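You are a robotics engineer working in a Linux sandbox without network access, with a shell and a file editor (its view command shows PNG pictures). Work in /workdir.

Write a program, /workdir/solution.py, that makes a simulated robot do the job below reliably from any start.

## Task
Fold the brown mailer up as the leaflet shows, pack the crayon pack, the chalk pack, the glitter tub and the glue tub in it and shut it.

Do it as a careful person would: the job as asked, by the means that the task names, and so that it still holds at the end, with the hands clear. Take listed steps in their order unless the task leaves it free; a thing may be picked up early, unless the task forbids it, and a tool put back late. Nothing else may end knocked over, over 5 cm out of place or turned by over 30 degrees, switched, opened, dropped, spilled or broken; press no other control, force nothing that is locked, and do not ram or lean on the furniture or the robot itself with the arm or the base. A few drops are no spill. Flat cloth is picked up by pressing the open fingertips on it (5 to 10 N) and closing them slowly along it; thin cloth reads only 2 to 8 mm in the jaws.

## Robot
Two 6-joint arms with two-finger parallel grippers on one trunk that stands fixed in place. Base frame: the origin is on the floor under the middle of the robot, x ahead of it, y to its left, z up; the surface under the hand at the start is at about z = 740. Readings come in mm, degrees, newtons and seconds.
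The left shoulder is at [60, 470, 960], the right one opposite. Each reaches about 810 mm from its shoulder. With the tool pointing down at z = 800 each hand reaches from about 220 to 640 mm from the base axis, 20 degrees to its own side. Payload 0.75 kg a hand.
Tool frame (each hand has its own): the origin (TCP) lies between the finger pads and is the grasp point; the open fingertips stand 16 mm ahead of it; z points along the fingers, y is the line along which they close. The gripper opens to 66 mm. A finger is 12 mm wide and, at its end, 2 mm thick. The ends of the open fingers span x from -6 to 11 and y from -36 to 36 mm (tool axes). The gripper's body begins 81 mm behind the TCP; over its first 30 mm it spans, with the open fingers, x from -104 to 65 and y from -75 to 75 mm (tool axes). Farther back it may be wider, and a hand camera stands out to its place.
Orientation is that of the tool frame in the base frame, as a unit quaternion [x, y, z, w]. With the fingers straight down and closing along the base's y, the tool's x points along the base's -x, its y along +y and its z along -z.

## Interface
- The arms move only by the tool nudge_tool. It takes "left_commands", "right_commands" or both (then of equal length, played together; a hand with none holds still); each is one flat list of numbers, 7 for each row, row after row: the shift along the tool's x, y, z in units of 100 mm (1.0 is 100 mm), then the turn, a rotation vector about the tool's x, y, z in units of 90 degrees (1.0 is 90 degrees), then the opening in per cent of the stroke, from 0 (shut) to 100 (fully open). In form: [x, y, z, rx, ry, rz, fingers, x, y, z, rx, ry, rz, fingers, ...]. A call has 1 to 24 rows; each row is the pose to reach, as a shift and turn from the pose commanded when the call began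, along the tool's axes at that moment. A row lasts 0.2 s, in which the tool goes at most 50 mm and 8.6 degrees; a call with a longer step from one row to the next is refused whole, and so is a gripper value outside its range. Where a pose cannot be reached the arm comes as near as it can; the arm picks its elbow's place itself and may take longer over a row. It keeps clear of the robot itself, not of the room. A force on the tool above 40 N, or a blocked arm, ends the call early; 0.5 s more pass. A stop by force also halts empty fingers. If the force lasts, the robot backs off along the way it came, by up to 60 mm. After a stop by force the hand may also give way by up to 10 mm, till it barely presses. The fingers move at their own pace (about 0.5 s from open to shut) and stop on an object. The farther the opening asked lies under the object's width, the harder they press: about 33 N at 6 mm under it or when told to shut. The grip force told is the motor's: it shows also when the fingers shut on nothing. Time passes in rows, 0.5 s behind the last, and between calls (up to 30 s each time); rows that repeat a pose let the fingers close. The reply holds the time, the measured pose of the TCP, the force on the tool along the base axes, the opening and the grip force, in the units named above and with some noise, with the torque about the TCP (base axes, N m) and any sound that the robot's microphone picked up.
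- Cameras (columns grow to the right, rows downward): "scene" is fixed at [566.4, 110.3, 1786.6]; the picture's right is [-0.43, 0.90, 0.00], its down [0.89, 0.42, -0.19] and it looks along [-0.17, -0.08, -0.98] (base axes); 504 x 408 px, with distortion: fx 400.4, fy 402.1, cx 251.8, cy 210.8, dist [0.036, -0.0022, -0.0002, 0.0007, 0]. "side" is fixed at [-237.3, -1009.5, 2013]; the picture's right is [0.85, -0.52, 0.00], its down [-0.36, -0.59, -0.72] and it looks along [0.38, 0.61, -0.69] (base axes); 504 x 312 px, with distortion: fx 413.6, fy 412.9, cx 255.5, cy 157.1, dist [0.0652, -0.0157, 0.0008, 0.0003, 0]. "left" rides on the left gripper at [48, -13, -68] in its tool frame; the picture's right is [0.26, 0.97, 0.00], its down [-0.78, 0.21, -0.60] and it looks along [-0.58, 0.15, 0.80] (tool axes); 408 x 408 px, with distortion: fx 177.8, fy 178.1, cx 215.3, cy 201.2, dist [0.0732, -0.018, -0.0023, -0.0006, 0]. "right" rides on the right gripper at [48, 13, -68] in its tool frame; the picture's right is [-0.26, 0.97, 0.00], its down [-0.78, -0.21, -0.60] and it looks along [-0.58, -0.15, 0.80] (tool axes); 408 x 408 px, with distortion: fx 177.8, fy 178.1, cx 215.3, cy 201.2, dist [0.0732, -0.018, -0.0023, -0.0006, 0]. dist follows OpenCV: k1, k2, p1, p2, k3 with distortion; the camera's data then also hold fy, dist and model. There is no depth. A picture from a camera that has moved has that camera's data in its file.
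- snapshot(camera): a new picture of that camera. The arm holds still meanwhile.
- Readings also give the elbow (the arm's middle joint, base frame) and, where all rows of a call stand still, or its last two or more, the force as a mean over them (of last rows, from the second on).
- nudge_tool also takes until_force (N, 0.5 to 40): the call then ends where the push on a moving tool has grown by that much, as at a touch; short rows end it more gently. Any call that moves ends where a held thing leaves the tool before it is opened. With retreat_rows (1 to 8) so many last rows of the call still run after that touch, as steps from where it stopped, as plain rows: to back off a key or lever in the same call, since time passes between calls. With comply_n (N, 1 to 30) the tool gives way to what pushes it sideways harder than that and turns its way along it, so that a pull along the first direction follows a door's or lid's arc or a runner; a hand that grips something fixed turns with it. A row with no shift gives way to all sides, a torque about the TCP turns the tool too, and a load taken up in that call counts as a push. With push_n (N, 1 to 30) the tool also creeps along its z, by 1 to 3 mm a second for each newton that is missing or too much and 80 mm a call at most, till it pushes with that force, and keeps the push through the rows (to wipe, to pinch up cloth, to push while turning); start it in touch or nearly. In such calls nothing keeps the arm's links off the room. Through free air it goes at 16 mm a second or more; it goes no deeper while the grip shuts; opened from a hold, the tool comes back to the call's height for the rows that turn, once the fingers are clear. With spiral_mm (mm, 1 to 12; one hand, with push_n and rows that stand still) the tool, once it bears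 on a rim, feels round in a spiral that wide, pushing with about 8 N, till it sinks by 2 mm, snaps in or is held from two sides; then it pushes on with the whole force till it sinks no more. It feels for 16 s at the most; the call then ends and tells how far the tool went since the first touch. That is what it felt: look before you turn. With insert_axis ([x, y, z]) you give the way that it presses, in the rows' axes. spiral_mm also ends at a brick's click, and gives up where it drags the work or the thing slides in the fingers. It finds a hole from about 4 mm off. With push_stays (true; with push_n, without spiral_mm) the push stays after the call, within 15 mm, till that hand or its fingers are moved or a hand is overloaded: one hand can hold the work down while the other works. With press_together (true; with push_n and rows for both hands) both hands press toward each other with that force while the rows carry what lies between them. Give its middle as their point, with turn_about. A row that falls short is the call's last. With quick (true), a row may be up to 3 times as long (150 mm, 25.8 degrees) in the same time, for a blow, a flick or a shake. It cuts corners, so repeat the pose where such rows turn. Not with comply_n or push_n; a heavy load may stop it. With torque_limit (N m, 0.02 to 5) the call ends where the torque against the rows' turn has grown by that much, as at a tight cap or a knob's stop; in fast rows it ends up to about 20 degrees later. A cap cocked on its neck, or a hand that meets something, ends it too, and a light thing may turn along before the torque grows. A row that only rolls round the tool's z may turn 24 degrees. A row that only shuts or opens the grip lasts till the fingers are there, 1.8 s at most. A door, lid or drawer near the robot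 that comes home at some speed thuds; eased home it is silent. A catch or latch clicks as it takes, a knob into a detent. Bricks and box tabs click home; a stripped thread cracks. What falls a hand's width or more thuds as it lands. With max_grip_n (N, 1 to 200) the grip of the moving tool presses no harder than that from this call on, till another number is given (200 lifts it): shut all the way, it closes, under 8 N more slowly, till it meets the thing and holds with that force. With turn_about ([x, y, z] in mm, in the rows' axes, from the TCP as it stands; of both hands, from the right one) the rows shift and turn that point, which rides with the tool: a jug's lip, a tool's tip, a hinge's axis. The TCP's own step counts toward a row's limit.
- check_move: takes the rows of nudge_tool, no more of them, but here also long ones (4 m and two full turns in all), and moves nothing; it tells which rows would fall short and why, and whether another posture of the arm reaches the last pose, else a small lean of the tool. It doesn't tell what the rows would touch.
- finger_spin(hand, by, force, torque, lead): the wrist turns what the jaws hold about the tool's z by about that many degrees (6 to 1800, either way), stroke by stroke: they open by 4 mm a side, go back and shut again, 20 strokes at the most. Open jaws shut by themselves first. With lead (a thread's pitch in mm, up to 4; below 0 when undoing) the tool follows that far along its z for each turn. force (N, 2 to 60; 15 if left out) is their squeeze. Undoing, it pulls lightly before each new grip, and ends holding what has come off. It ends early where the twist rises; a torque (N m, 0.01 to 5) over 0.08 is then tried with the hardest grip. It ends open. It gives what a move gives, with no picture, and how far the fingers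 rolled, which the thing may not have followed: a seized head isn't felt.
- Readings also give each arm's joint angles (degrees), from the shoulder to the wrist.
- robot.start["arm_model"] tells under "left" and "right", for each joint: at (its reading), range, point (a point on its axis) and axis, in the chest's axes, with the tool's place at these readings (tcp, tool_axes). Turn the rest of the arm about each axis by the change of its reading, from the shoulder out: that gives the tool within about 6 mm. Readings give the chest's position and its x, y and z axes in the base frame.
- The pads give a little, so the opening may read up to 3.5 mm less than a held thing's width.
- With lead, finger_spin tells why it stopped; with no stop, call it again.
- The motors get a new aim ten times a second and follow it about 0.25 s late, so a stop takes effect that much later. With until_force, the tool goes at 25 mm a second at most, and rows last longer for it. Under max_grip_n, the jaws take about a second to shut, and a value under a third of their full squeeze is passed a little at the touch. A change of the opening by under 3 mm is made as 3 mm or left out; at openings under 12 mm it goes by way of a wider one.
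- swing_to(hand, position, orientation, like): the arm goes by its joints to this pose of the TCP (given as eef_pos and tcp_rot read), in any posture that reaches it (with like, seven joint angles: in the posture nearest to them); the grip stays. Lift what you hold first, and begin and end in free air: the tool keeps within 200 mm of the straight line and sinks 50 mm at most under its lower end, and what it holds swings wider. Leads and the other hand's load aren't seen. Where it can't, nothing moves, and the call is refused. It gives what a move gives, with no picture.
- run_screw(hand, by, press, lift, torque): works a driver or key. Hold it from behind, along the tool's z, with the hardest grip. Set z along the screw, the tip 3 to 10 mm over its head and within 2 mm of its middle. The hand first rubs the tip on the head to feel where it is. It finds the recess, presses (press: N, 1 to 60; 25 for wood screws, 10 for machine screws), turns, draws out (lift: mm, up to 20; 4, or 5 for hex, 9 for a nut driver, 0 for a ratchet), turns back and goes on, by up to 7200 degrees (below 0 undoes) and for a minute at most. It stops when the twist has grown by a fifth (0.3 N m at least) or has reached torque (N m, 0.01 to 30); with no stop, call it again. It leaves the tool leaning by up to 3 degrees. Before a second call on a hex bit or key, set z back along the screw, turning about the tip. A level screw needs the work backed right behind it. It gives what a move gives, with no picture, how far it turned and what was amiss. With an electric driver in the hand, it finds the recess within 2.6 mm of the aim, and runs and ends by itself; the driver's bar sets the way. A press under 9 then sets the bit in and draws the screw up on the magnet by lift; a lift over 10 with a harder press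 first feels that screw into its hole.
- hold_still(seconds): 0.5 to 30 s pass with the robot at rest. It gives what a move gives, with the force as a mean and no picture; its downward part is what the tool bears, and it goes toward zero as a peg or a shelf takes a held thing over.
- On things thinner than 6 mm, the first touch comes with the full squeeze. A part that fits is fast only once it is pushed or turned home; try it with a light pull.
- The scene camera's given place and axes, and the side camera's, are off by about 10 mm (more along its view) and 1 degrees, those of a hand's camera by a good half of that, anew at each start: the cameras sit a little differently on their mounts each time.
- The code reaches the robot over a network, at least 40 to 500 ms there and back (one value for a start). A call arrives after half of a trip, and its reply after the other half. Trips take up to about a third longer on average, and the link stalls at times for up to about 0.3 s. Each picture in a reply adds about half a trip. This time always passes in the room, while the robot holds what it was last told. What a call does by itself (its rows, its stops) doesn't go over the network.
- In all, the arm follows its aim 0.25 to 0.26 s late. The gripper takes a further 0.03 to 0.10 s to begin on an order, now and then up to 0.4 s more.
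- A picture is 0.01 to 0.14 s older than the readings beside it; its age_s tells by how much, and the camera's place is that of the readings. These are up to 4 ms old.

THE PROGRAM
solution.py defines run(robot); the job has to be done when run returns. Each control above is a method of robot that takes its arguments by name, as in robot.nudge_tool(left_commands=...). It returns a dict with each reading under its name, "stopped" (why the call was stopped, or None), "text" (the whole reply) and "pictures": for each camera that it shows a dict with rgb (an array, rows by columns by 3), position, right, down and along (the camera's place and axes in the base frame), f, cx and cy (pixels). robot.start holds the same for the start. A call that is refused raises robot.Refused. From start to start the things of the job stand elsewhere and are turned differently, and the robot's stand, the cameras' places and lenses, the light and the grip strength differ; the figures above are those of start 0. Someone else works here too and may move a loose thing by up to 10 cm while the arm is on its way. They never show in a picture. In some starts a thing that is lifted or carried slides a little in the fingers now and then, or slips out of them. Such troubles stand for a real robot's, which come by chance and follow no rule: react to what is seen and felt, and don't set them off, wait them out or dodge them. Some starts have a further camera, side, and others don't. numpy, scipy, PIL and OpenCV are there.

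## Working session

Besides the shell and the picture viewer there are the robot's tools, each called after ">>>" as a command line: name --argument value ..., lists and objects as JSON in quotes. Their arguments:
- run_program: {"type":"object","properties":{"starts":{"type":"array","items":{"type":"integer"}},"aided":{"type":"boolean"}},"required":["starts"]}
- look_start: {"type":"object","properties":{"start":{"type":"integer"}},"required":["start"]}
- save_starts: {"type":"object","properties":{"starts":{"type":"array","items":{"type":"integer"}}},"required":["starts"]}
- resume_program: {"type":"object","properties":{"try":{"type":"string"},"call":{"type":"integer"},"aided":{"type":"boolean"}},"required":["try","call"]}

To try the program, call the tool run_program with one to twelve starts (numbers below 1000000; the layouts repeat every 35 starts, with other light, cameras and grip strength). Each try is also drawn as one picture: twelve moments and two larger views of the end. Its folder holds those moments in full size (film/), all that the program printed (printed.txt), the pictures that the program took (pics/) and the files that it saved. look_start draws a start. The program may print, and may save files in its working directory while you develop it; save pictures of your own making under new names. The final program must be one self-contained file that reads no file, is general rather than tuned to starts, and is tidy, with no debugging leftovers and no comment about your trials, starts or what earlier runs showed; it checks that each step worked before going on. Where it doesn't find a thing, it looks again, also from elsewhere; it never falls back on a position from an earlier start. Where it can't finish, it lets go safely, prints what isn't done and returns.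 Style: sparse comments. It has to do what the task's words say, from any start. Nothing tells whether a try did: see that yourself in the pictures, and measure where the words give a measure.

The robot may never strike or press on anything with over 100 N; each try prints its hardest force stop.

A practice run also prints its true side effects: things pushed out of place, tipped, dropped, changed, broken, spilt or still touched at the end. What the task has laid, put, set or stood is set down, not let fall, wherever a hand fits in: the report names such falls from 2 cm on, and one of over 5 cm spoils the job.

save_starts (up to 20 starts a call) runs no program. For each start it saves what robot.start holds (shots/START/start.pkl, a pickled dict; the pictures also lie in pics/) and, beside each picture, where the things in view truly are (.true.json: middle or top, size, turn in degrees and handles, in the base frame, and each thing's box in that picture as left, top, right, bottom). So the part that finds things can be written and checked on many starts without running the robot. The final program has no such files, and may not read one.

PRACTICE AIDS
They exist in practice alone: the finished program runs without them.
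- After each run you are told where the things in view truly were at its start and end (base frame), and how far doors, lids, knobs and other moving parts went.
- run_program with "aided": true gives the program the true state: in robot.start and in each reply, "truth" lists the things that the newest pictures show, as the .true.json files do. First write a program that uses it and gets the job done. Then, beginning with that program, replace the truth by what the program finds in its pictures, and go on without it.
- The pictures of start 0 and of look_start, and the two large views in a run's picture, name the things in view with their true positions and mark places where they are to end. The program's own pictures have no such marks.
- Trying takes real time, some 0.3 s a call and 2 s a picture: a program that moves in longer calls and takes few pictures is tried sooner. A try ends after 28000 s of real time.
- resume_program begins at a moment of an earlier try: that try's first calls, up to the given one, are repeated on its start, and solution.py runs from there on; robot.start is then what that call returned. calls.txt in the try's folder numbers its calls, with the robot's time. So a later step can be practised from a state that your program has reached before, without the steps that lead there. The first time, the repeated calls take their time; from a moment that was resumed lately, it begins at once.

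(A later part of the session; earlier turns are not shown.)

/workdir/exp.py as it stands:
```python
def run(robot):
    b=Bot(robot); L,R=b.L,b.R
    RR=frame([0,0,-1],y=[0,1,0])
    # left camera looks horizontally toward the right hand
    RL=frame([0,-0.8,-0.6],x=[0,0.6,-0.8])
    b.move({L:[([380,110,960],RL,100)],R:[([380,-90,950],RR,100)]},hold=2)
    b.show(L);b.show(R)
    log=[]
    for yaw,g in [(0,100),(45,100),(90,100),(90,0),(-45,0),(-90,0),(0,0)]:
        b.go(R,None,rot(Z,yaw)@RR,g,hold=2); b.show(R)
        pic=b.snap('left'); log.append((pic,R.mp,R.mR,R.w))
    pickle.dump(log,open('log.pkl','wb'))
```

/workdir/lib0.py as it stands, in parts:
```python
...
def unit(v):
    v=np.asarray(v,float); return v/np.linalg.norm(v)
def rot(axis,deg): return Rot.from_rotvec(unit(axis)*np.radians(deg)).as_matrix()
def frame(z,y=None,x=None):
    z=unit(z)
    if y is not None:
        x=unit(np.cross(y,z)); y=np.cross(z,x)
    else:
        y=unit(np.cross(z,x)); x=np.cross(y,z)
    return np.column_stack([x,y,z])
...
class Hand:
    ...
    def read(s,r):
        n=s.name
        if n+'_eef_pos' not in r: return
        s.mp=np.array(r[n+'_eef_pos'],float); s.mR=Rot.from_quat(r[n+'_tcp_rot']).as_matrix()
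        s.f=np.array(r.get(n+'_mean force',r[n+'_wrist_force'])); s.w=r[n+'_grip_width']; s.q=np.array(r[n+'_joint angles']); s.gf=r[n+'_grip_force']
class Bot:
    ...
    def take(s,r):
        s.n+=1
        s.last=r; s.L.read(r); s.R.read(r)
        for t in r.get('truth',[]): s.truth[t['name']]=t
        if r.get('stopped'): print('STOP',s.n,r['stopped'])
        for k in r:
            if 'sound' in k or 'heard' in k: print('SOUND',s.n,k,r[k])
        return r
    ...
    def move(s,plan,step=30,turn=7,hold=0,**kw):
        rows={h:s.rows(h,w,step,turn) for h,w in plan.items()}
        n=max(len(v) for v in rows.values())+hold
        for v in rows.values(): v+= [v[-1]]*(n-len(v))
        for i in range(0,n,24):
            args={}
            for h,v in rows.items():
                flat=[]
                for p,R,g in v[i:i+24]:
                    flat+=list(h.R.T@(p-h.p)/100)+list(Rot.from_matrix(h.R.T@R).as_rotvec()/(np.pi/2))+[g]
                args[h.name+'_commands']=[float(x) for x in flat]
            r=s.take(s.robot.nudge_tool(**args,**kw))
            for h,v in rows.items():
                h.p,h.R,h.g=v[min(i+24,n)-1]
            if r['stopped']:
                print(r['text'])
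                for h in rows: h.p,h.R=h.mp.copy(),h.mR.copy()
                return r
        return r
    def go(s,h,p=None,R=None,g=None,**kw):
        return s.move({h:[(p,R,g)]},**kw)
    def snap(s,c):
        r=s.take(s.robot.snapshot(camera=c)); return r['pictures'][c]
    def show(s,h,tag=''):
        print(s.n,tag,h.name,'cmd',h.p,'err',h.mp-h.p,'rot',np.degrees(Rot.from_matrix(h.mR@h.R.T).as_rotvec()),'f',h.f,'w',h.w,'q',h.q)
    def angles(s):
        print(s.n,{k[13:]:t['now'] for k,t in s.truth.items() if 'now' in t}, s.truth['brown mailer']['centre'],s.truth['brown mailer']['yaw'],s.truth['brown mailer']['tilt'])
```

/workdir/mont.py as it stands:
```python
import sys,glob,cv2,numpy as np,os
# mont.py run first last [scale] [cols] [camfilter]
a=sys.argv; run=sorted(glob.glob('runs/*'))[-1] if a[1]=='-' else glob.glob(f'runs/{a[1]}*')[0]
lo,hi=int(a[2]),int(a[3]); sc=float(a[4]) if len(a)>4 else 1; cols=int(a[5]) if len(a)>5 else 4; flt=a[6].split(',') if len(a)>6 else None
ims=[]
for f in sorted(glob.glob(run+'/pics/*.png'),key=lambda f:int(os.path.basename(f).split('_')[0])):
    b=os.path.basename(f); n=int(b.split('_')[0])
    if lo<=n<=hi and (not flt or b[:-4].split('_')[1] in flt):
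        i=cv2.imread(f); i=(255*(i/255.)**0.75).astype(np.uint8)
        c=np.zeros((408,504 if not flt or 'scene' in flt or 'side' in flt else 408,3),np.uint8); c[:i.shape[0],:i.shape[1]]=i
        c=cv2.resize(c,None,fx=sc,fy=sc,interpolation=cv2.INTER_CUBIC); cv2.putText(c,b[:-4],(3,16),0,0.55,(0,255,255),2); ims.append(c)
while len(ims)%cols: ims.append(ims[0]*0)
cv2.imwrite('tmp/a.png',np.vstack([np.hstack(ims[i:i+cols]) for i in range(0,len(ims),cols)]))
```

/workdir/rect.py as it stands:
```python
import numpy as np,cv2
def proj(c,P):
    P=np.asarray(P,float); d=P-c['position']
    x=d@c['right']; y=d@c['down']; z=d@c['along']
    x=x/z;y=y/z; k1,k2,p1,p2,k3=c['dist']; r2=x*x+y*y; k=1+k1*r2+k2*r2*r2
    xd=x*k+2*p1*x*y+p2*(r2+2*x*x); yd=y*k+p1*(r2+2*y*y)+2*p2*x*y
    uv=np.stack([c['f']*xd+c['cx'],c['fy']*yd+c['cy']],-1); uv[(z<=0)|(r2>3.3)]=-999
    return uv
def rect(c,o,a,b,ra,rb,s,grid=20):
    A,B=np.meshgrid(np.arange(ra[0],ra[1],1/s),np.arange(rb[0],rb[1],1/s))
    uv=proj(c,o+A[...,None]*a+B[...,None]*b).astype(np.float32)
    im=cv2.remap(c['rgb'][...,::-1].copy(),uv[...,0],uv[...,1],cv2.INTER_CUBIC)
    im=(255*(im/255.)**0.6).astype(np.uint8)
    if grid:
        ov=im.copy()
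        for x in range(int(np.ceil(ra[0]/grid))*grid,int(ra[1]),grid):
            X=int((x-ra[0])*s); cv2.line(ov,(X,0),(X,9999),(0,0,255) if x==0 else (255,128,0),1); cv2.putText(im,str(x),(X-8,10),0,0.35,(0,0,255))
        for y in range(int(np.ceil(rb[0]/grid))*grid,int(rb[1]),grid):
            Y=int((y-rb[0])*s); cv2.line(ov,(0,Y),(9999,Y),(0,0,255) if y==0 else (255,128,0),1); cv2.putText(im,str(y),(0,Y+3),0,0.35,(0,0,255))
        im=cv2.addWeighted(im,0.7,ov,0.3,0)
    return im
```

View /workdir/tmp/a.png

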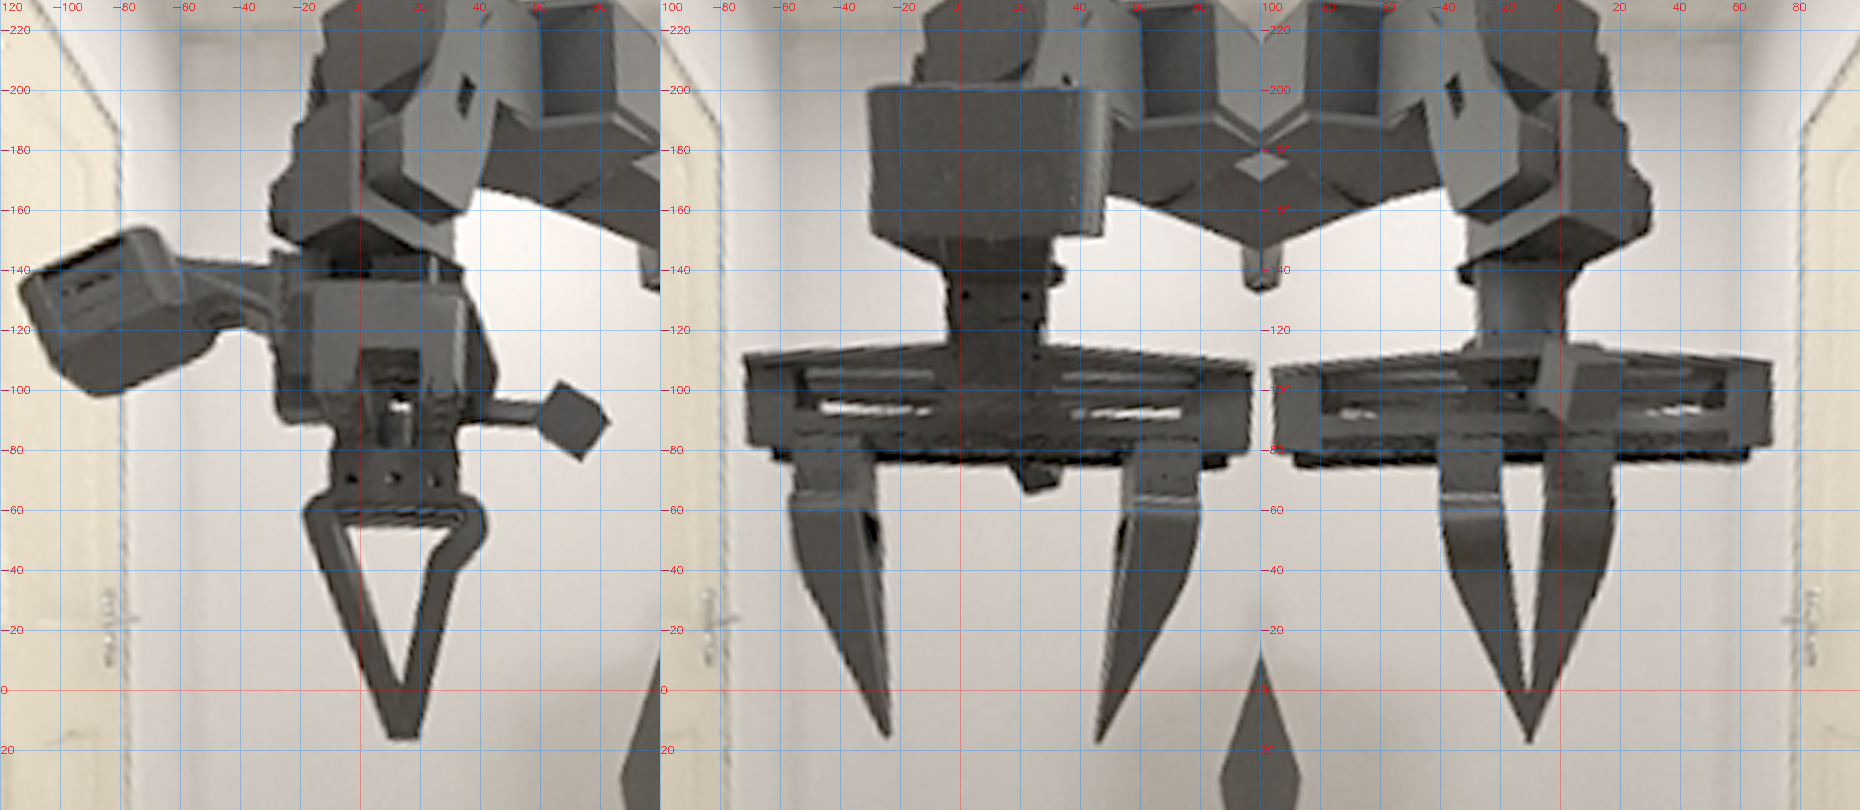

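```bash
cd /workdir
python3 - <<'E'
from rect import *
import pickle
o=[]
for s in [0,17,26,33,29,18]:
    d=pickle.load(open(f'shots/{s}/start.pkl','rb'))
    o.append(rect(d['pictures']['scene'],np.array([0,0,742.]),np.array([0,-1.,0]),np.array([-1.,0,0]),(-700,500),(-900,0),0.55,100))
cv2.imwrite('tmp/a.png',np.vstack([np.hstack(o[:3]),np.hstack(o[3:])]))
o=[]
for s in [0,17,2]:
    d=pickle.load(open(f'shots/{s}/start.pkl','rb'))
    o.append(rect(d['pictures']['scene'],np.array([0,0,833.]),np.array([0,-1.,0]),np.array([-1.,0,0]),(-650,650),(-400,200),0.5,50))
cv2.imwrite('tmp/b.png',np.hstack(o))
E
```

```text
(no output)
```

View /workdir/tmp/a.png

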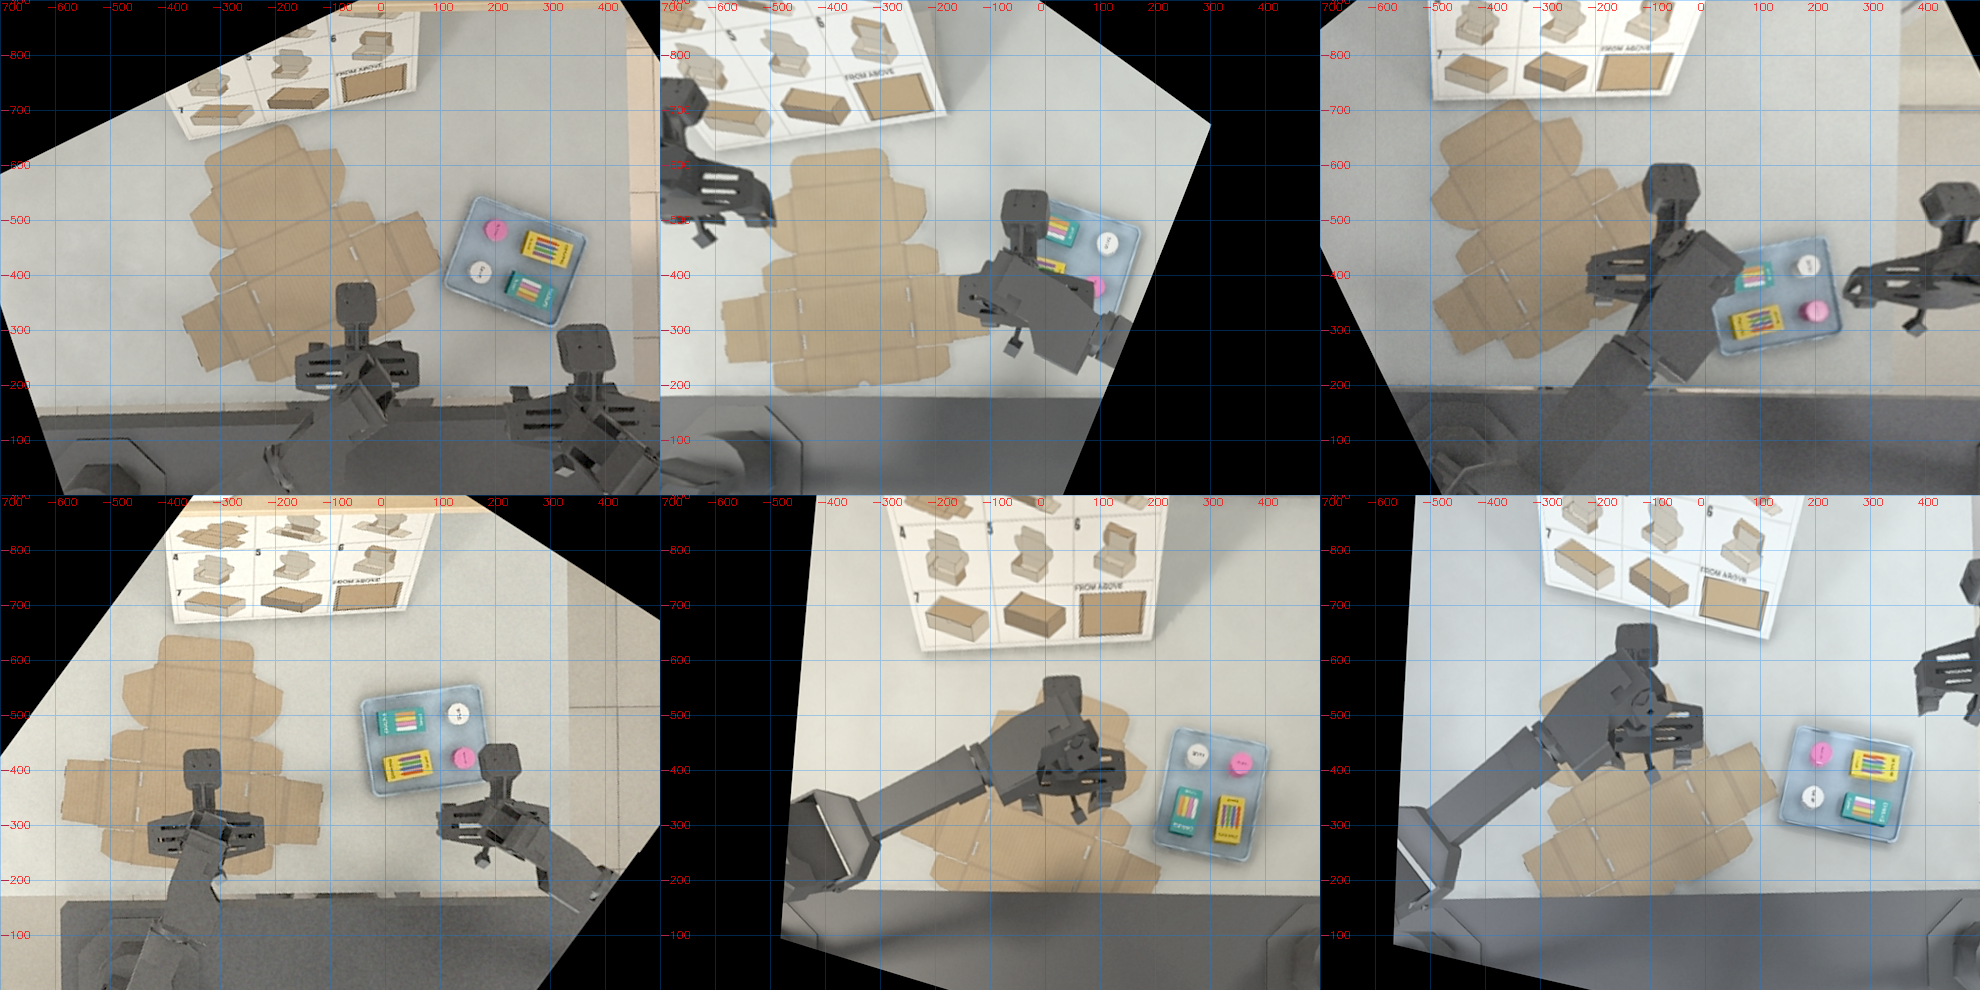

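View /workdir/tmp/b.png

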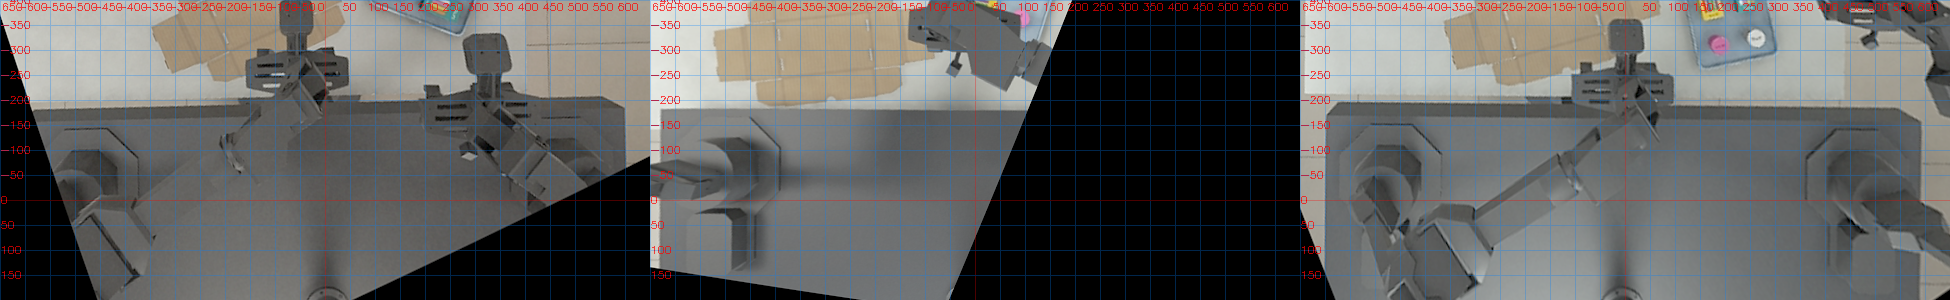

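```bash
cd /workdir
cat >> lib0.py <<'E'
def ik(name,p,R):
    sg=-1 if name=='left' else 1
    z=R[:,2]; d=np.asarray(p)-199.7*z-np.array([60,-sg*470,960.])
    psi=np.arctan2(d[1],d[0]); r=np.hypot(d[0],d[1]); D=np.linalg.norm(d)
    if D>605: return None
    a=np.arccos((305.9**2+D*D-300**2)/(2*305.9*D)); e=np.arccos((300**2+D*D-305.9**2)/(2*300*D))
    t=np.arctan2(r,d[2]); q2=np.degrees(t-a)-11.3; phi=t+e
    n=np.array([-np.sin(psi),np.cos(psi),0]); f=np.array([np.cos(psi)*np.sin(phi),np.sin(psi)*np.sin(phi),np.cos(phi)])
    ax=unit(np.cross(f,z)); sang=lambda u,v,w: np.degrees(np.arctan2(np.cross(u,v)@w,u@v))
    return np.array([sg*np.degrees(psi),q2,np.degrees(phi)-q2,sang(n,ax,sg*f),sang(f,z,ax),sang(ax,R[:,1],sg*z)])
class Box:
    def __init__(s,c,yaw):
        s.c=np.array([c[0],c[1],740.]); s.R=rot(Z,yaw); s.u,s.v=s.R[:,0],s.R[:,1]
    def __call__(s,u,v,w=0): return s.c+s.R@np.array([u,v,w],float)
    def d(s,u,v,w=0): return s.R@np.array([u,v,w],float)
    def inv(s,p): return s.R.T@(p-s.c)
def truebox(b):
    t=b.truth['brown mailer']; return Box(t['centre'],t['yaw'])
def at(pt,R,tip): return np.asarray(pt)-R@np.asarray(tip,float)
TIP=np.array([2.5,0,16.])
E
cat > exp.py <<'E'
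def run(robot):
    b=Bot(robot); L,R=b.L,b.R; B=truebox(b)
    RH=frame([0.25,0.35,-1],y=[-0.3,1,0])
    th=np.radians(50); z=B.d(np.cos(th),0,-np.sin(th))
    RL=frame(z,x=-B.v)
    tip=np.array([2.5,34*np.sign(-RL[2,1]),16])
    print(ik('left',at(B(-265,30,0),RL,tip),RL),ik('right',at(B(60,0,0),RH,TIP),RH),tip)
    b.move({L:[(at(B(-265,30,150),RL,tip),RL,100),(at(B(-265,30,30),RL,tip),RL,100)],R:[(at(B(60,0,150),RH,TIP),RH,0),(at(B(60,0,30),RH,TIP),RH,0)]},hold=2)
    b.show(L);b.show(R)
    for w in [15,10,5,0,-5,-10,-15,-20]:
        b.move({L:[(at(B(-265,30,max(w,-15)),RL,tip),RL,100)],R:[(at(B(60,0,w),RH,TIP),RH,0)]},hold=2)
        print(w,B.inv(L.mp+L.mR@tip),L.f,B.inv(R.mp+R.mR@TIP),R.f)
    b.snap('left');b.snap('right');b.snap('scene')
    for u in [-250,-240,-230,-220,-210,-200]:
        b.go(L,at(B(u,30,-10),RL,tip),step=4,hold=2)
        print(u,B.inv(L.mp+L.mR@tip),L.f,B.inv(R.mp+R.mR@TIP),R.f)
        b.snap('left'); b.angles()
    b.snap('scene')
E
cat lib0.py exp.py > solution.py
```

```text
(no output)
```

>>> run_program --starts '[0]' --aided true

```text
start 0: the program ran to its end; ended at 31 s after 25 calls; force stops 10, the hardest at 65 N; side effects: none; picture: runs/005_start0/film.png
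truly, at the start (base frame, mm): brown mailer middle [378.0, 123.0, 741.0], turned -67.0 degrees; crayon pack middle [447.0, -299.0, 753.0], turned 161.0 degrees; brown mailer inside top [382.0, 125.0, 743.0], turned -67.0 degrees; chalk pack middle [373.0, -269.0, 753.0], turned 156.0 degrees; glitter tub middle [485.0, -206.0, 756.0], turned 158.0 degrees; glue tub middle [411.0, -176.0, 756.0], turned 158.0 degrees; brown mailer front wall middle [293.0, 87.0, 741.0], turned to 0.0 degrees (shut 90.0, open 0.0); brown mailer right front ear middle [343.0, -30.0, 741.0], turned to -0.0 degrees (shut 90.0, open 0.0); brown mailer right outer wall middle [430.0, -1.0, 741.0], turned to 0.0 degrees (shut 90.0, open 0.0); brown mailer right wall top middle [444.0, -33.0, 741.0], turned to 0.0 degrees (shut 90.0, open 0.0); brown mailer back wall middle [464.0, 159.0, 741.0], turned to -0.0 degrees (shut 90.0, open 0.0); brown mailer right back ear middle [512.0, 41.0, 741.0], turned to 0.0 degrees (shut 90.0, open 0.0); brown mailer right inner wall middle [457.0, -65.0, 741.0], turned to 0.0 degrees (shut 90.0, open 0.0); brown mailer left front ear middle [244.0, 205.0, 741.0], turned to -0.0 degrees (shut 90.0, open 0.0); brown mailer left outer wall middle [326.0, 248.0, 741.0], turned to 0.0 degrees (shut 90.0, open 0.0); brown mailer left wall top middle [312.0, 280.0, 741.0], turned to 0.0 degrees (shut 90.0, open 0.0)
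truly, at the end (base frame, mm): brown mailer middle [381.0, 128.0, 741.0], turned -67.0 degrees; crayon pack middle [447.0, -299.0, 753.0], turned 161.0 degrees; brown mailer inside top [385.0, 129.0, 743.0], turned -67.0 degrees; chalk pack middle [373.0, -269.0, 753.0], turned 156.0 degrees; glitter tub middle [485.0, -206.0, 756.0], turned 158.0 degrees; glue tub middle [411.0, -176.0, 756.0], turned 158.0 degrees; brown mailer left inner wall middle [302.0, 316.0, 742.0], turned to -0.0 degrees (shut 90.0, open 0.0); brown mailer right outer wall middle [433.0, 3.0, 742.0], turned to 0.0 degrees (shut 90.0, open 0.0); brown mailer left wall top middle [315.0, 284.0, 742.0], turned to -0.0 degrees (shut 90.0, open 0.0); brown mailer front wall middle [296.0, 92.0, 742.0], turned to 0.0 degrees (shut 90.0, open 0.0); brown mailer back wall middle [467.0, 164.0, 741.0], turned to -0.0 degrees (shut 90.0, open 0.0); brown mailer right wall top middle [447.0, -29.0, 742.0], turned to -0.0 degrees (shut 90.0, open 0.0); brown mailer right front ear middle [346.0, -25.0, 742.0], turned to 0.0 degrees (shut 90.0, open 0.0); brown mailer right back ear middle [515.0, 46.0, 742.0], turned to 0.0 degrees (shut 90.0, open 0.0); brown mailer left outer wall middle [328.0, 252.0, 742.0], turned to 0.0 degrees (shut 90.0, open 0.0); brown mailer left back ear middle [416.0, 281.0, 742.0], turned to 0.0 degrees (shut 90.0, open 0.0)
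truly, parts that move: brown mailer front wall turns from 90 (shut) to 0 (open) degrees: 0 at the start, 0 to 0 on the way, 0 at the end; brown mailer right front ear turns from 90 (shut) to 0 (open) degrees: -0 at the start, -0 to -0 on the way, 0 at the end; brown mailer right outer wall turns from 90 (shut) to 0 (open) degrees: 0 at the start, 0 to 0 on the way, 0 at the end; brown mailer right wall top turns from 90 (shut) to 0 (open) degrees: 0 at the start, 0 to 0 on the way, -0 at the end; brown mailer back wall turns from 90 (shut) to 0 (open) degrees: -0 at the start, -0 to -0 on the way, -0 at the end; brown mailer right back ear turns from 90 (shut) to 0 (open) degrees: 0 at the start, 0 to 0 on the way, 0 at the end; brown mailer right inner wall turns from 90 (shut) to 0 (open) degrees: 0 at the start, 0 to 0 on the way, -0 at the end; brown mailer left front ear turns from 90 (shut) to 0 (open) degrees: -0 at the start, -0 to -0 on the way, -0 at the end
1.7]
right_wrist_torque: [0.14, -0.02, -0.02]
right_grip_width: 0.0
right_grip_force: 25.6
right_joint angles: [57.8, 57.5, 0.0, 58.1, -2.1, 39.7, 40.2]
right_elbow: [212.2, -229.0, 1070.8]
left joints allow a turn about the tool's z of: [90.0, -120.0]
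chest position: [-0.1, -0.2, 959.9]
chest axes: [[1.0, -0.0001, 0.0001], [0.0001, 1.0, 0.0001], [-0.0001, -0.0001, 1.0]]
stops so far: 9, the hardest at 65 N
stopped in row 5 (left hand): the force on the tool passed its limit at 46 N (the readings are from after the stop); the commanded pose is now the measured one
-210 [-256.8   32.6    6. ] [-2.2 -0.4  6.8] [56.9  6.3  4.7] [-2.  -3.8  1.7]
22 {'front wall': 0.0, 'right front ear': 0.0, 'right outer wall': 0.0, 'right wall top': -0.0, 'back wall': -0.0, 'right back ear': 0.0, 'right inner wall': -0.0, 'left front ear': -0.0, 'left outer wall': 0.0, 'left wall top': -0.0, 'left inner wall': -0.0, 'left back ear': 0.0} [381.0, 128.0, 741.0] -67.0 0
STOP 23 stopped in row 5 (left hand): the force on the tool passed its limit at 46 N (the readings are from after the stop); the commanded pose is now the measured one
clock: 29.6
left_eef_pos: [321.7, 363.7, 781.0]
left_tcp_rot: [-0.308, 0.873, -0.368, 0.087]
left_wrist_force: [-2.0, -1.7, 0.6]
left_wrist_torque: [0.19, 0.06, 0.09]
left_grip_width: 65.8
left_grip_force: 0.1
left_joint angles: [-3.5, 19.7, 0.0, 154.7, 113.9, 42.0, -76.6]
left_elbow: [216.9, 480.0, 1222.1]
right_eef_pos: [404.5, 68.3, 760.1]
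right_tcp_rot: [-0.16, 0.963, 0.152, 0.151]
right_wrist_force: [-2.5, -2.4, -0.5]
right_wrist_torque: [0.11, -0.04, -0.03]
right_grip_width: 0.0
right_grip_force: 25.6
right_joint angles: [57.8, 57.5, 0.0, 58.1, -2.1, 39.7, 40.2]
right_elbow: [212.2, -229.0, 1070.8]
left joints allow a turn about the tool's z of: [90.0, -120.0]
chest position: [0.0, -0.2, 959.9]
chest axes: [[1.0, -0.0001, 0.0], [0.0001, 1.0, 0.0], [0.0, 0.0, 1.0]]
stops so far: 10, the hardest at 65 N
stopped in row 5 (left hand): the force on the tool passed its limit at 46 N (the readings are from after the stop); the commanded pose is now the measured one
-200 [-255.1   34.     6.1] [-2.  -1.7  0.6] [56.9  6.4  4.7] [-2.5 -2.4 -0.5]
24 {'front wall': 0.0, 'right front ear': 0.0, 'right outer wall': 0.0, 'right wall top': -0.0, 'back wall': -0.0, 'right back ear': 0.0, 'right inner wall': -0.0, 'left front ear': -0.0, 'left outer wall': 0.0, 'left wall top': -0.0, 'left inner wall': -0.0, 'left back ear': 0.0} [381.0, 128.0, 741.0] -67.0 0
```

```bash
cd /workdir; grep -E '^(STOP|[-0-9]+ \[|\[|[0-9]+  )' runs/005_start0/printed.txt | cut -c1-200; python3 mont.py - 1 99 0.8 5
```

```text
[ -3.8  19.2 152.1  98.7  37.9 -76.5] [57.9 57.3 59.  -2.1 40.5 40.2] [ 2.5 34.  16. ]
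1  left cmd [310.5 365.1 804.1] err [ 1.6 -4.5  2.2] rot [-0.9 -0.6  0.1] f [1.6 1.3 3.7] w 66.1 q [ -3.2  10.5   0.  152.5  89.6  38.1 -63.9]
1  right cmd [400.   63.3 785.5] err [3.6 2.3 7.1] rot [ 0.1 -0.  -0.1] f [1.1 1.3 3.7] w 0.0 q [57.7 54.3  0.  57.3 -1.8 45.1 39.7]
15 [-260.3   28.8   16.9] [-1.1  0.6  4.6] [59.1  4.4 22. ] [1.2 1.2 4. ]
10 [-261.1   27.8   12.1] [-1.7 -0.   5.3] [59.2  4.3 17.3] [1.2 2.2 4. ]
5 [-261.1   27.3    7.4] [-1.3  0.   5.1] [59.6  3.1 10.1] [-3.1 -4.9  4.1]
0 [-261.7   27.4    4.9] [-8.   5.8 21.5] [59.3  3.9  7.3] [1.2 2.3 3.6]
STOP 6 stopped in row 3 (left hand): the force on the tool passed its limit at 46 N (the readings are from after the stop); the commanded pose is now the measured one
-5 [-261.6   27.6    4.9] [-13.3   8.3  36.2] [59.1  3.9  4. ] [-5.6 -8.2  8.2]
STOP 7 stopped in row 3 (left hand): the force on the tool passed its limit at 64 N (the readings are from after the stop); the commanded pose is now the measured one
-10 [-261.5   27.5    5.1] [-16.8   7.1  42.8] [58.3  5.1  3.9] [3.2 4.  5.8]
STOP 8 stopped in row 2 (left hand): the force on the tool passed its limit at 65 N (the readings are from after the stop); the commanded pose is now the measured one
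-15 [-261.6   27.9    5.3] [-5.4 -1.6  7.8] [58.   4.9  4.3] [-4.7 -6.9  0.8]
STOP 9 stopped in row 2 (left hand): the force on the tool passed its limit at 48 N (the readings are from after the stop); the commanded pose is now the measured one
-20 [-261.7   28.1    5.2] [-2.7  0.9  9.3] [56.2  7.9  4.2] [ 4.9  7.4 -2. ]
STOP 13 stopped in row 4 (left hand): the force on the tool passed its limit at 61 N (the readings are from after the stop); the commanded pose is now the measured one
-250 [-261.3   28.6    5.1] [-2.8  1.7  6.7] [57.1  6.   4.3] [-3.8 -5.9  1. ]
STOP 15 stopped in row 4 (left hand): the force on the tool passed its limit at 63 N (the readings are from after the stop); the commanded pose is now the measured one
-240 [-260.9   28.8    5.6] [-3.6 -0.5  4.6] [57.   6.1  4.5] [-2.7 -4.4  0.3]
STOP 17 stopped in row 4 (left hand): the force on the tool passed its limit at 47 N (the readings are from after the stop); the commanded pose is now the measured one
-230 [-259.5   30.1    5.8] [-1.9  0.   5.8] [57.   6.3  4.6] [-1.8 -4.1  0.7]
STOP 19 stopped in row 5 (left hand): the force on the tool passed its limit at 47 N (the readings are from after the stop); the commanded pose is now the measured one
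-220 [-258.7   31.     5.8] [-1.8  0.   5.7] [57.   6.3  4.6] [-2.3 -3.1 -0.2]
STOP 21 stopped in row 5 (left hand): the force on the tool passed its limit at 46 N (the readings are from after the stop); the commanded pose is now the measured one
-210 [-256.8   32.6    6. ] [-2.2 -0.4  6.8] [56.9  6.3  4.7] [-2.  -3.8  1.7]
STOP 23 stopped in row 5 (left hand): the force on the tool passed its limit at 46 N (the readings are from after the stop); the commanded pose is now the measured one
-200 [-255.1   34.     6.1] [-2.  -1.7  0.6] [56.9  6.4  4.7] [-2.5 -2.4 -0.5]
```

View /workdir/tmp/a.png

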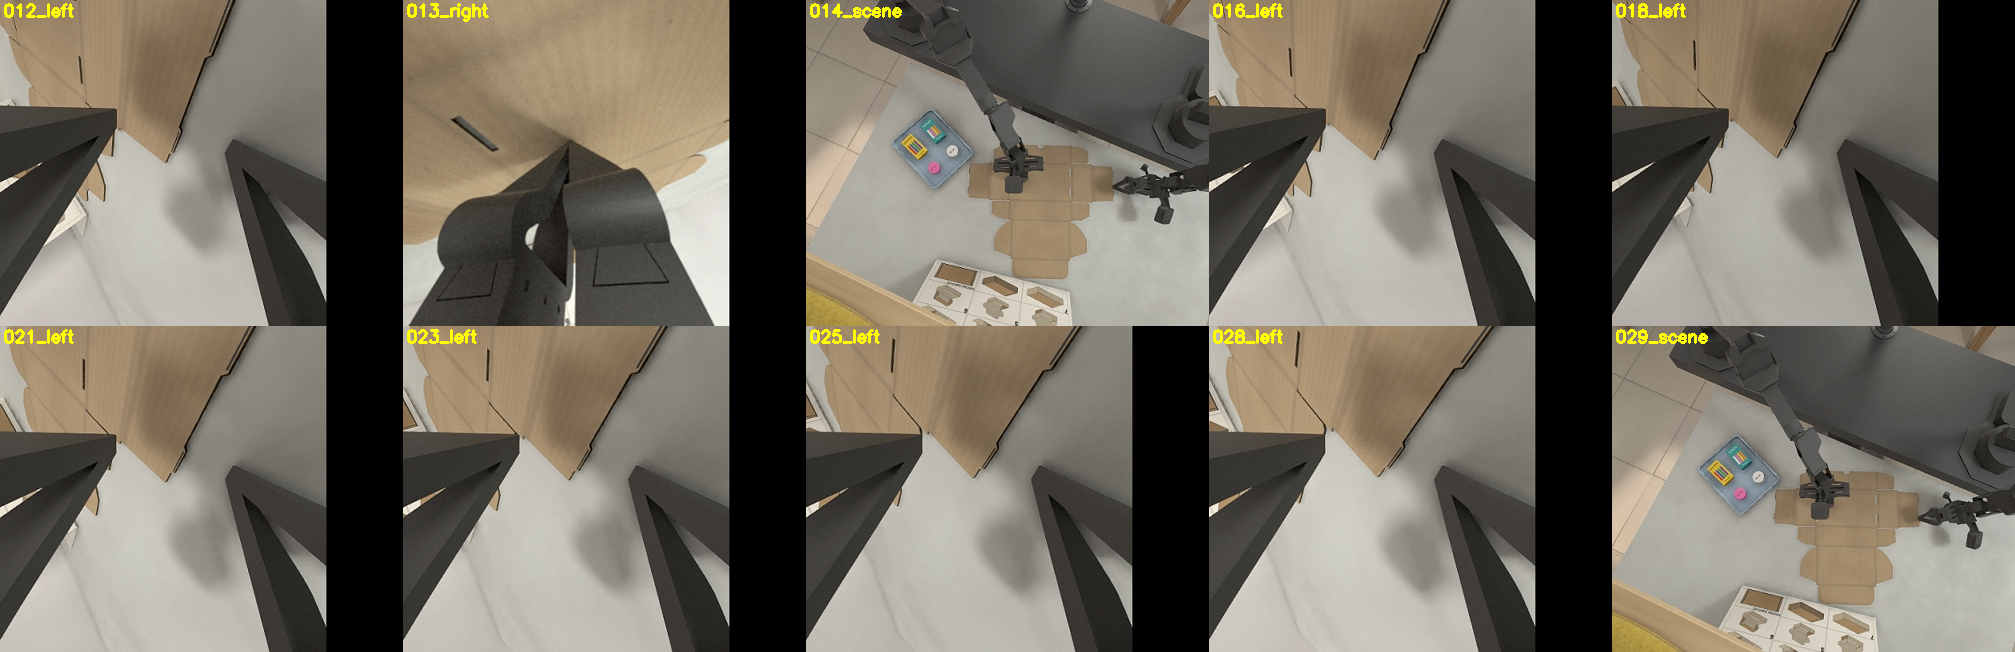

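```bash
cd /workdir; sed -i "s/                print(r\['text'\])\n//" lib0.py; python3 - <<'E'
s=open('/workdir/lib0.py').read()
s=s.replace("                print(r['text'])\n","")
s=s.replace("print('STOP',s.n,r['stopped'])","print('STOP',s.n,r['stopped'][:110])")
s=s.replace("""print(s.n,{k[13:]:t['now'] for k,t in s.truth.items() if 'now' in t}, s.truth['brown mailer']['centre'],s.truth['brown mailer']['yaw'],s.truth['brown mailer']['tilt'])""",
"""print(s.n,' '.join(''.join(w[0] for w in k[13:].split())+'=%d'%t['now'] for k,t in s.truth.items() if 'now' in t and abs(t['now'])>0.5), s.truth['brown mailer']['centre'],s.truth['brown mailer']['yaw'],s.truth['brown mailer']['tilt'])""")
open('/workdir/lib0.py','w').write(s)
E
cat > exp.py <<'E'
def run(robot):
    t0=time.time()
    b=Bot(robot); L,R=b.L,b.R; B=truebox(b)
    RH=frame([0.25,0.35,-1],y=[-0.3,1,0])
    th=np.radians(45); z=B.d(np.cos(th),0,-np.sin(th))
    RL=frame(z,x=-B.v)
    tip=np.array([2.5,34*np.sign(-RL[2,1]),16])
    b.move({L:[(at(B(-255,0,150),RL,tip),RL,100),(at(B(-255,0,20),RL,tip),RL,100)],R:[(at(B(60,0,150),RH,TIP),RH,0),(at(B(60,0,20),RH,TIP),RH,0)]},hold=2)
    def pr(t): print(t,B.inv(L.p+L.R@tip),B.inv(L.mp+L.mR@tip),L.f,B.inv(R.mp+R.mR@TIP),R.f)
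    r=b.go(R,at(B(60,0,-20),RH,TIP),step=3,until_force=8); pr('R'); print(r['stopped'])
    b.go(R,R.p-Z*10,hold=2); pr('R')
    r=b.go(L,at(B(-255,0,-10),RL,tip),step=2,until_force=8); pr('L'); print(r['stopped'])
    b.go(L,L.p-Z*1,hold=2); pr('L')
    for k in range(6):
        b.go(L,L.p+B.u*8,step=4,hold=2); pr(k)
        b.snap('left'); b.angles()
    b.snap('scene')
    for k in range(4):
        b.go(L,L.p+B.u*4+Z*8,step=4,hold=2); pr(k)
        b.snap('left'); b.angles()
    b.snap('scene')
    print(time.time()-t0)
E
cat lib0.py exp.py > solution.py
```

```text
(no output)
```

>>> run_program --starts '[0]' --aided true

```text
start 0: the program ran to its end; ended at 38 s after 27 calls; force stops 1, the hardest at 42 N; side effects: none; picture: runs/006_start0/film.png
truly, at the start (base frame, mm): brown mailer middle [378.0, 123.0, 741.0], turned -67.0 degrees; crayon pack middle [447.0, -299.0, 753.0], turned 161.0 degrees; brown mailer inside top [382.0, 125.0, 743.0], turned -67.0 degrees; chalk pack middle [373.0, -269.0, 753.0], turned 156.0 degrees; glitter tub middle [485.0, -206.0, 756.0], turned 158.0 degrees; glue tub middle [411.0, -176.0, 756.0], turned 158.0 degrees; brown mailer front wall middle [293.0, 87.0, 741.0], turned to 0.0 degrees (shut 90.0, open 0.0); brown mailer right front ear middle [343.0, -30.0, 741.0], turned to -0.0 degrees (shut 90.0, open 0.0); brown mailer right outer wall middle [430.0, -1.0, 741.0], turned to 0.0 degrees (shut 90.0, open 0.0); brown mailer right wall top middle [444.0, -33.0, 741.0], turned to 0.0 degrees (shut 90.0, open 0.0); brown mailer back wall middle [464.0, 159.0, 741.0], turned to -0.0 degrees (shut 90.0, open 0.0); brown mailer right back ear middle [512.0, 41.0, 741.0], turned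 to 0.0 degrees (shut 90.0, open 0.0); brown mailer right inner wall middle [457.0, -65.0, 741.0], turned to 0.0 degrees (shut 90.0, open 0.0); brown mailer left front ear middle [244.0, 205.0, 741.0], turned to -0.0 degrees (shut 90.0, open 0.0); brown mailer left outer wall middle [326.0, 248.0, 741.0], turned to 0.0 degrees (shut 90.0, open 0.0); brown mailer left wall top middle [312.0, 280.0, 741.0], turned to 0.0 degrees (shut 90.0, open 0.0)
truly, at the end (base frame, mm): brown mailer middle [379.0, 121.0, 742.0], turned -67.0 degrees; crayon pack middle [447.0, -299.0, 753.0], turned 161.0 degrees; brown mailer inside top [383.0, 122.0, 743.0], turned -67.0 degrees; chalk pack middle [373.0, -269.0, 753.0], turned 156.0 degrees; glitter tub middle [485.0, -206.0, 756.0], turned 158.0 degrees; glue tub middle [411.0, -176.0, 756.0], turned 158.0 degrees; brown mailer left inner wall middle [298.0, 308.0, 742.0], turned to -0.0 degrees (shut 90.0, open 0.0); brown mailer left wall top middle [312.0, 277.0, 742.0], turned to -0.0 degrees (shut 90.0, open 0.0); brown mailer right outer wall middle [433.0, -3.0, 742.0], turned to 0.0 degrees (shut 90.0, open 0.0); brown mailer left outer wall middle [326.0, 245.0, 742.0], turned to 0.0 degrees (shut 90.0, open 0.0); brown mailer front wall middle [294.0, 84.0, 742.0], turned to 0.0 degrees (shut 90.0, open 0.0); brown mailer back wall middle [465.0, 158.0, 742.0], turned to -0.0 degrees (shut 90.0, open 0.0); brown mailer right front ear middle [345.0, -33.0, 742.0], turned to 0.0 degrees (shut 90.0, open 0.0); brown mailer right wall top middle [447.0, -35.0, 742.0], turned to -0.0 degrees (shut 90.0, open 0.0); brown mailer right back ear middle [514.0, 40.0, 742.0], turned to 0.0 degrees (shut 90.0, open 0.0);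 brown mailer left front ear middle [245.0, 201.0, 742.0], turned to 0.0 degrees (shut 90.0, open 0.0)
truly, parts that move: brown mailer front wall turns from 90 (shut) to 0 (open) degrees: 0 at the start, 0 to 0 on the way, 0 at the end; brown mailer right front ear turns from 90 (shut) to 0 (open) degrees: -0 at the start, -0 to -0 on the way, 0 at the end; brown mailer right outer wall turns from 90 (shut) to 0 (open) degrees: 0 at the start, 0 to 0 on the way, 0 at the end; brown mailer right wall top turns from 90 (shut) to 0 (open) degrees: 0 at the start, 0 to 0 on the way, -0 at the end; brown mailer back wall turns from 90 (shut) to 0 (open) degrees: -0 at the start, -0 to -0 on the way, -0 at the end; brown mailer right back ear turns from 90 (shut) to 0 (open) degrees: 0 at the start, 0 to 0 on the way, 0 at the end; brown mailer right inner wall turns from 90 (shut) to 0 (open) degrees: 0 at the start, 0 to 0 on the way, 0 at the end; brown mailer left front ear turns from 90 (shut) to 0 (open) degrees: -0 at the start, -0 to -0 on the way, 0 at the end
STOP 2 stopped in row 6 (right hand): the force on the tool changed by as much as was asked; the commanded pose now l
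R [-255.    0.   20.] [-250.9   -1.4   21.1] [-1.1 -1.1  1. ] [62.  -0.6  7.9] [-4.1 -7.2 -0.5]
stopped in row 6 (right hand): the force on the tool changed by as much as was asked; the commanded pose now lies on the row's line, as far along as the tool got
R [-255.    0.   20.] [-250.9   -1.4   21.1] [-1.4 -1.1  0.8] [60.7  1.1  8.6] [-4.3 -7.2  4.1]
STOP 4 stopped in row 10 (left hand): the force on the tool changed by as much as was asked; the commanded pose now l
L [-251.5   -2.1    5.8] [-251.5   -2.1    5.8] [-0.9  0.7  1. ] [59.9  2.   8.5] [ 5.5 10.3 -0.8]
stopped in row 10 (left hand): the force on the tool changed by as much as was asked; the commanded pose now lies on the row's line, as far along as the tool got
L [-251.5   -2.1    4.8] [-251.4   -2.1    5.9] [-5.3  1.7  1.3] [60.   1.8  8.3] [ 5.8  9.3 -1.3]
0 [-243.5   -2.1    4.8] [-244.9   -1.6    6.3] [-6.4  5.5  7.5] [60.2  1.6  8.2] [ 5.5  8.5 -0.8]
7  [378.0, 123.0, 741.0] -67.0 0
1 [-235.5   -2.1    4.8] [-235.6   -0.4    6.2] [-3.7  1.4  4.9] [60.2  1.5  8. ] [ 4.2  7.2 -0.7]
9  [378.0, 123.0, 741.0] -67.0 0
2 [-227.5   -2.1    4.8] [-228.8   -1.2    6.5] [-4.5  1.1  5.3] [60.6  1.1  7.8] [ 3.4  6.  -0.8]
11  [378.0, 123.0, 741.0] -67.0 0
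3 [-219.5   -2.1    4.8] [-226.7   -1.1    5.9] [-13.4  14.9  17.2] [60.7  1.1  7.8] [ 3.2  5.6 -0.6]
13  [378.0, 123.0, 741.0] -67.0 0
STOP 14 stopped in row 3 (left hand): the force on the tool passed its limit at 42 N (the readings are from after the 
4 [-224.4   -0.6    6. ] [-224.4   -0.6    6. ] [ 1.7  0.4 -0.8] [60.8  1.1  7.7] [ 2.4  4.  -1. ]
15  [378.0, 123.0, 741.0] -67.0 0
5 [-216.4   -0.6    6. ] [-218.6   -2.8    6.4] [-4.5  4.9  2.1] [60.8  1.   7.7] [ 2.4  3.8 -0.7]
17  [379.0, 121.0, 742.0] -67.0 0
0 [-212.4   -0.6   14. ] [-215.8   -4.6   11. ] [ -2.5   1.4 -10. ] [60.7  1.1  7.8] [-2.1 -3.5  0.5]
20  [379.0, 121.0, 742.0] -67.0 0
1 [-208.4   -0.6   22. ] [-211.6   -4.6   17.8] [-1.4  1.3 -9. ] [60.6  1.2  7.9] [-2.  -2.7  0.4]
22  [379.0, 121.0, 742.0] -67.0 0
2 [-204.4   -0.6   30. ] [-208.1   -3.6   25.9] [-1.4  1.4 -9.6] [60.6  1.3  8. ] [-1.2 -2.3  0.4]
24  [379.0, 121.0, 742.0] -67.0 0
3 [-200.4   -0.6   38. ] [-204.6   -3.4   35.1] [-1.1  1.2 -9.4] [60.5  1.4  8.1] [-1.2 -2.   0.3]
26  [379.0, 121.0, 742.0] -67.0 0
33.95080018043518
```

```bash
cd /workdir; python3 mont.py - 1 99 0.8 5
```

```text
(no output)
```

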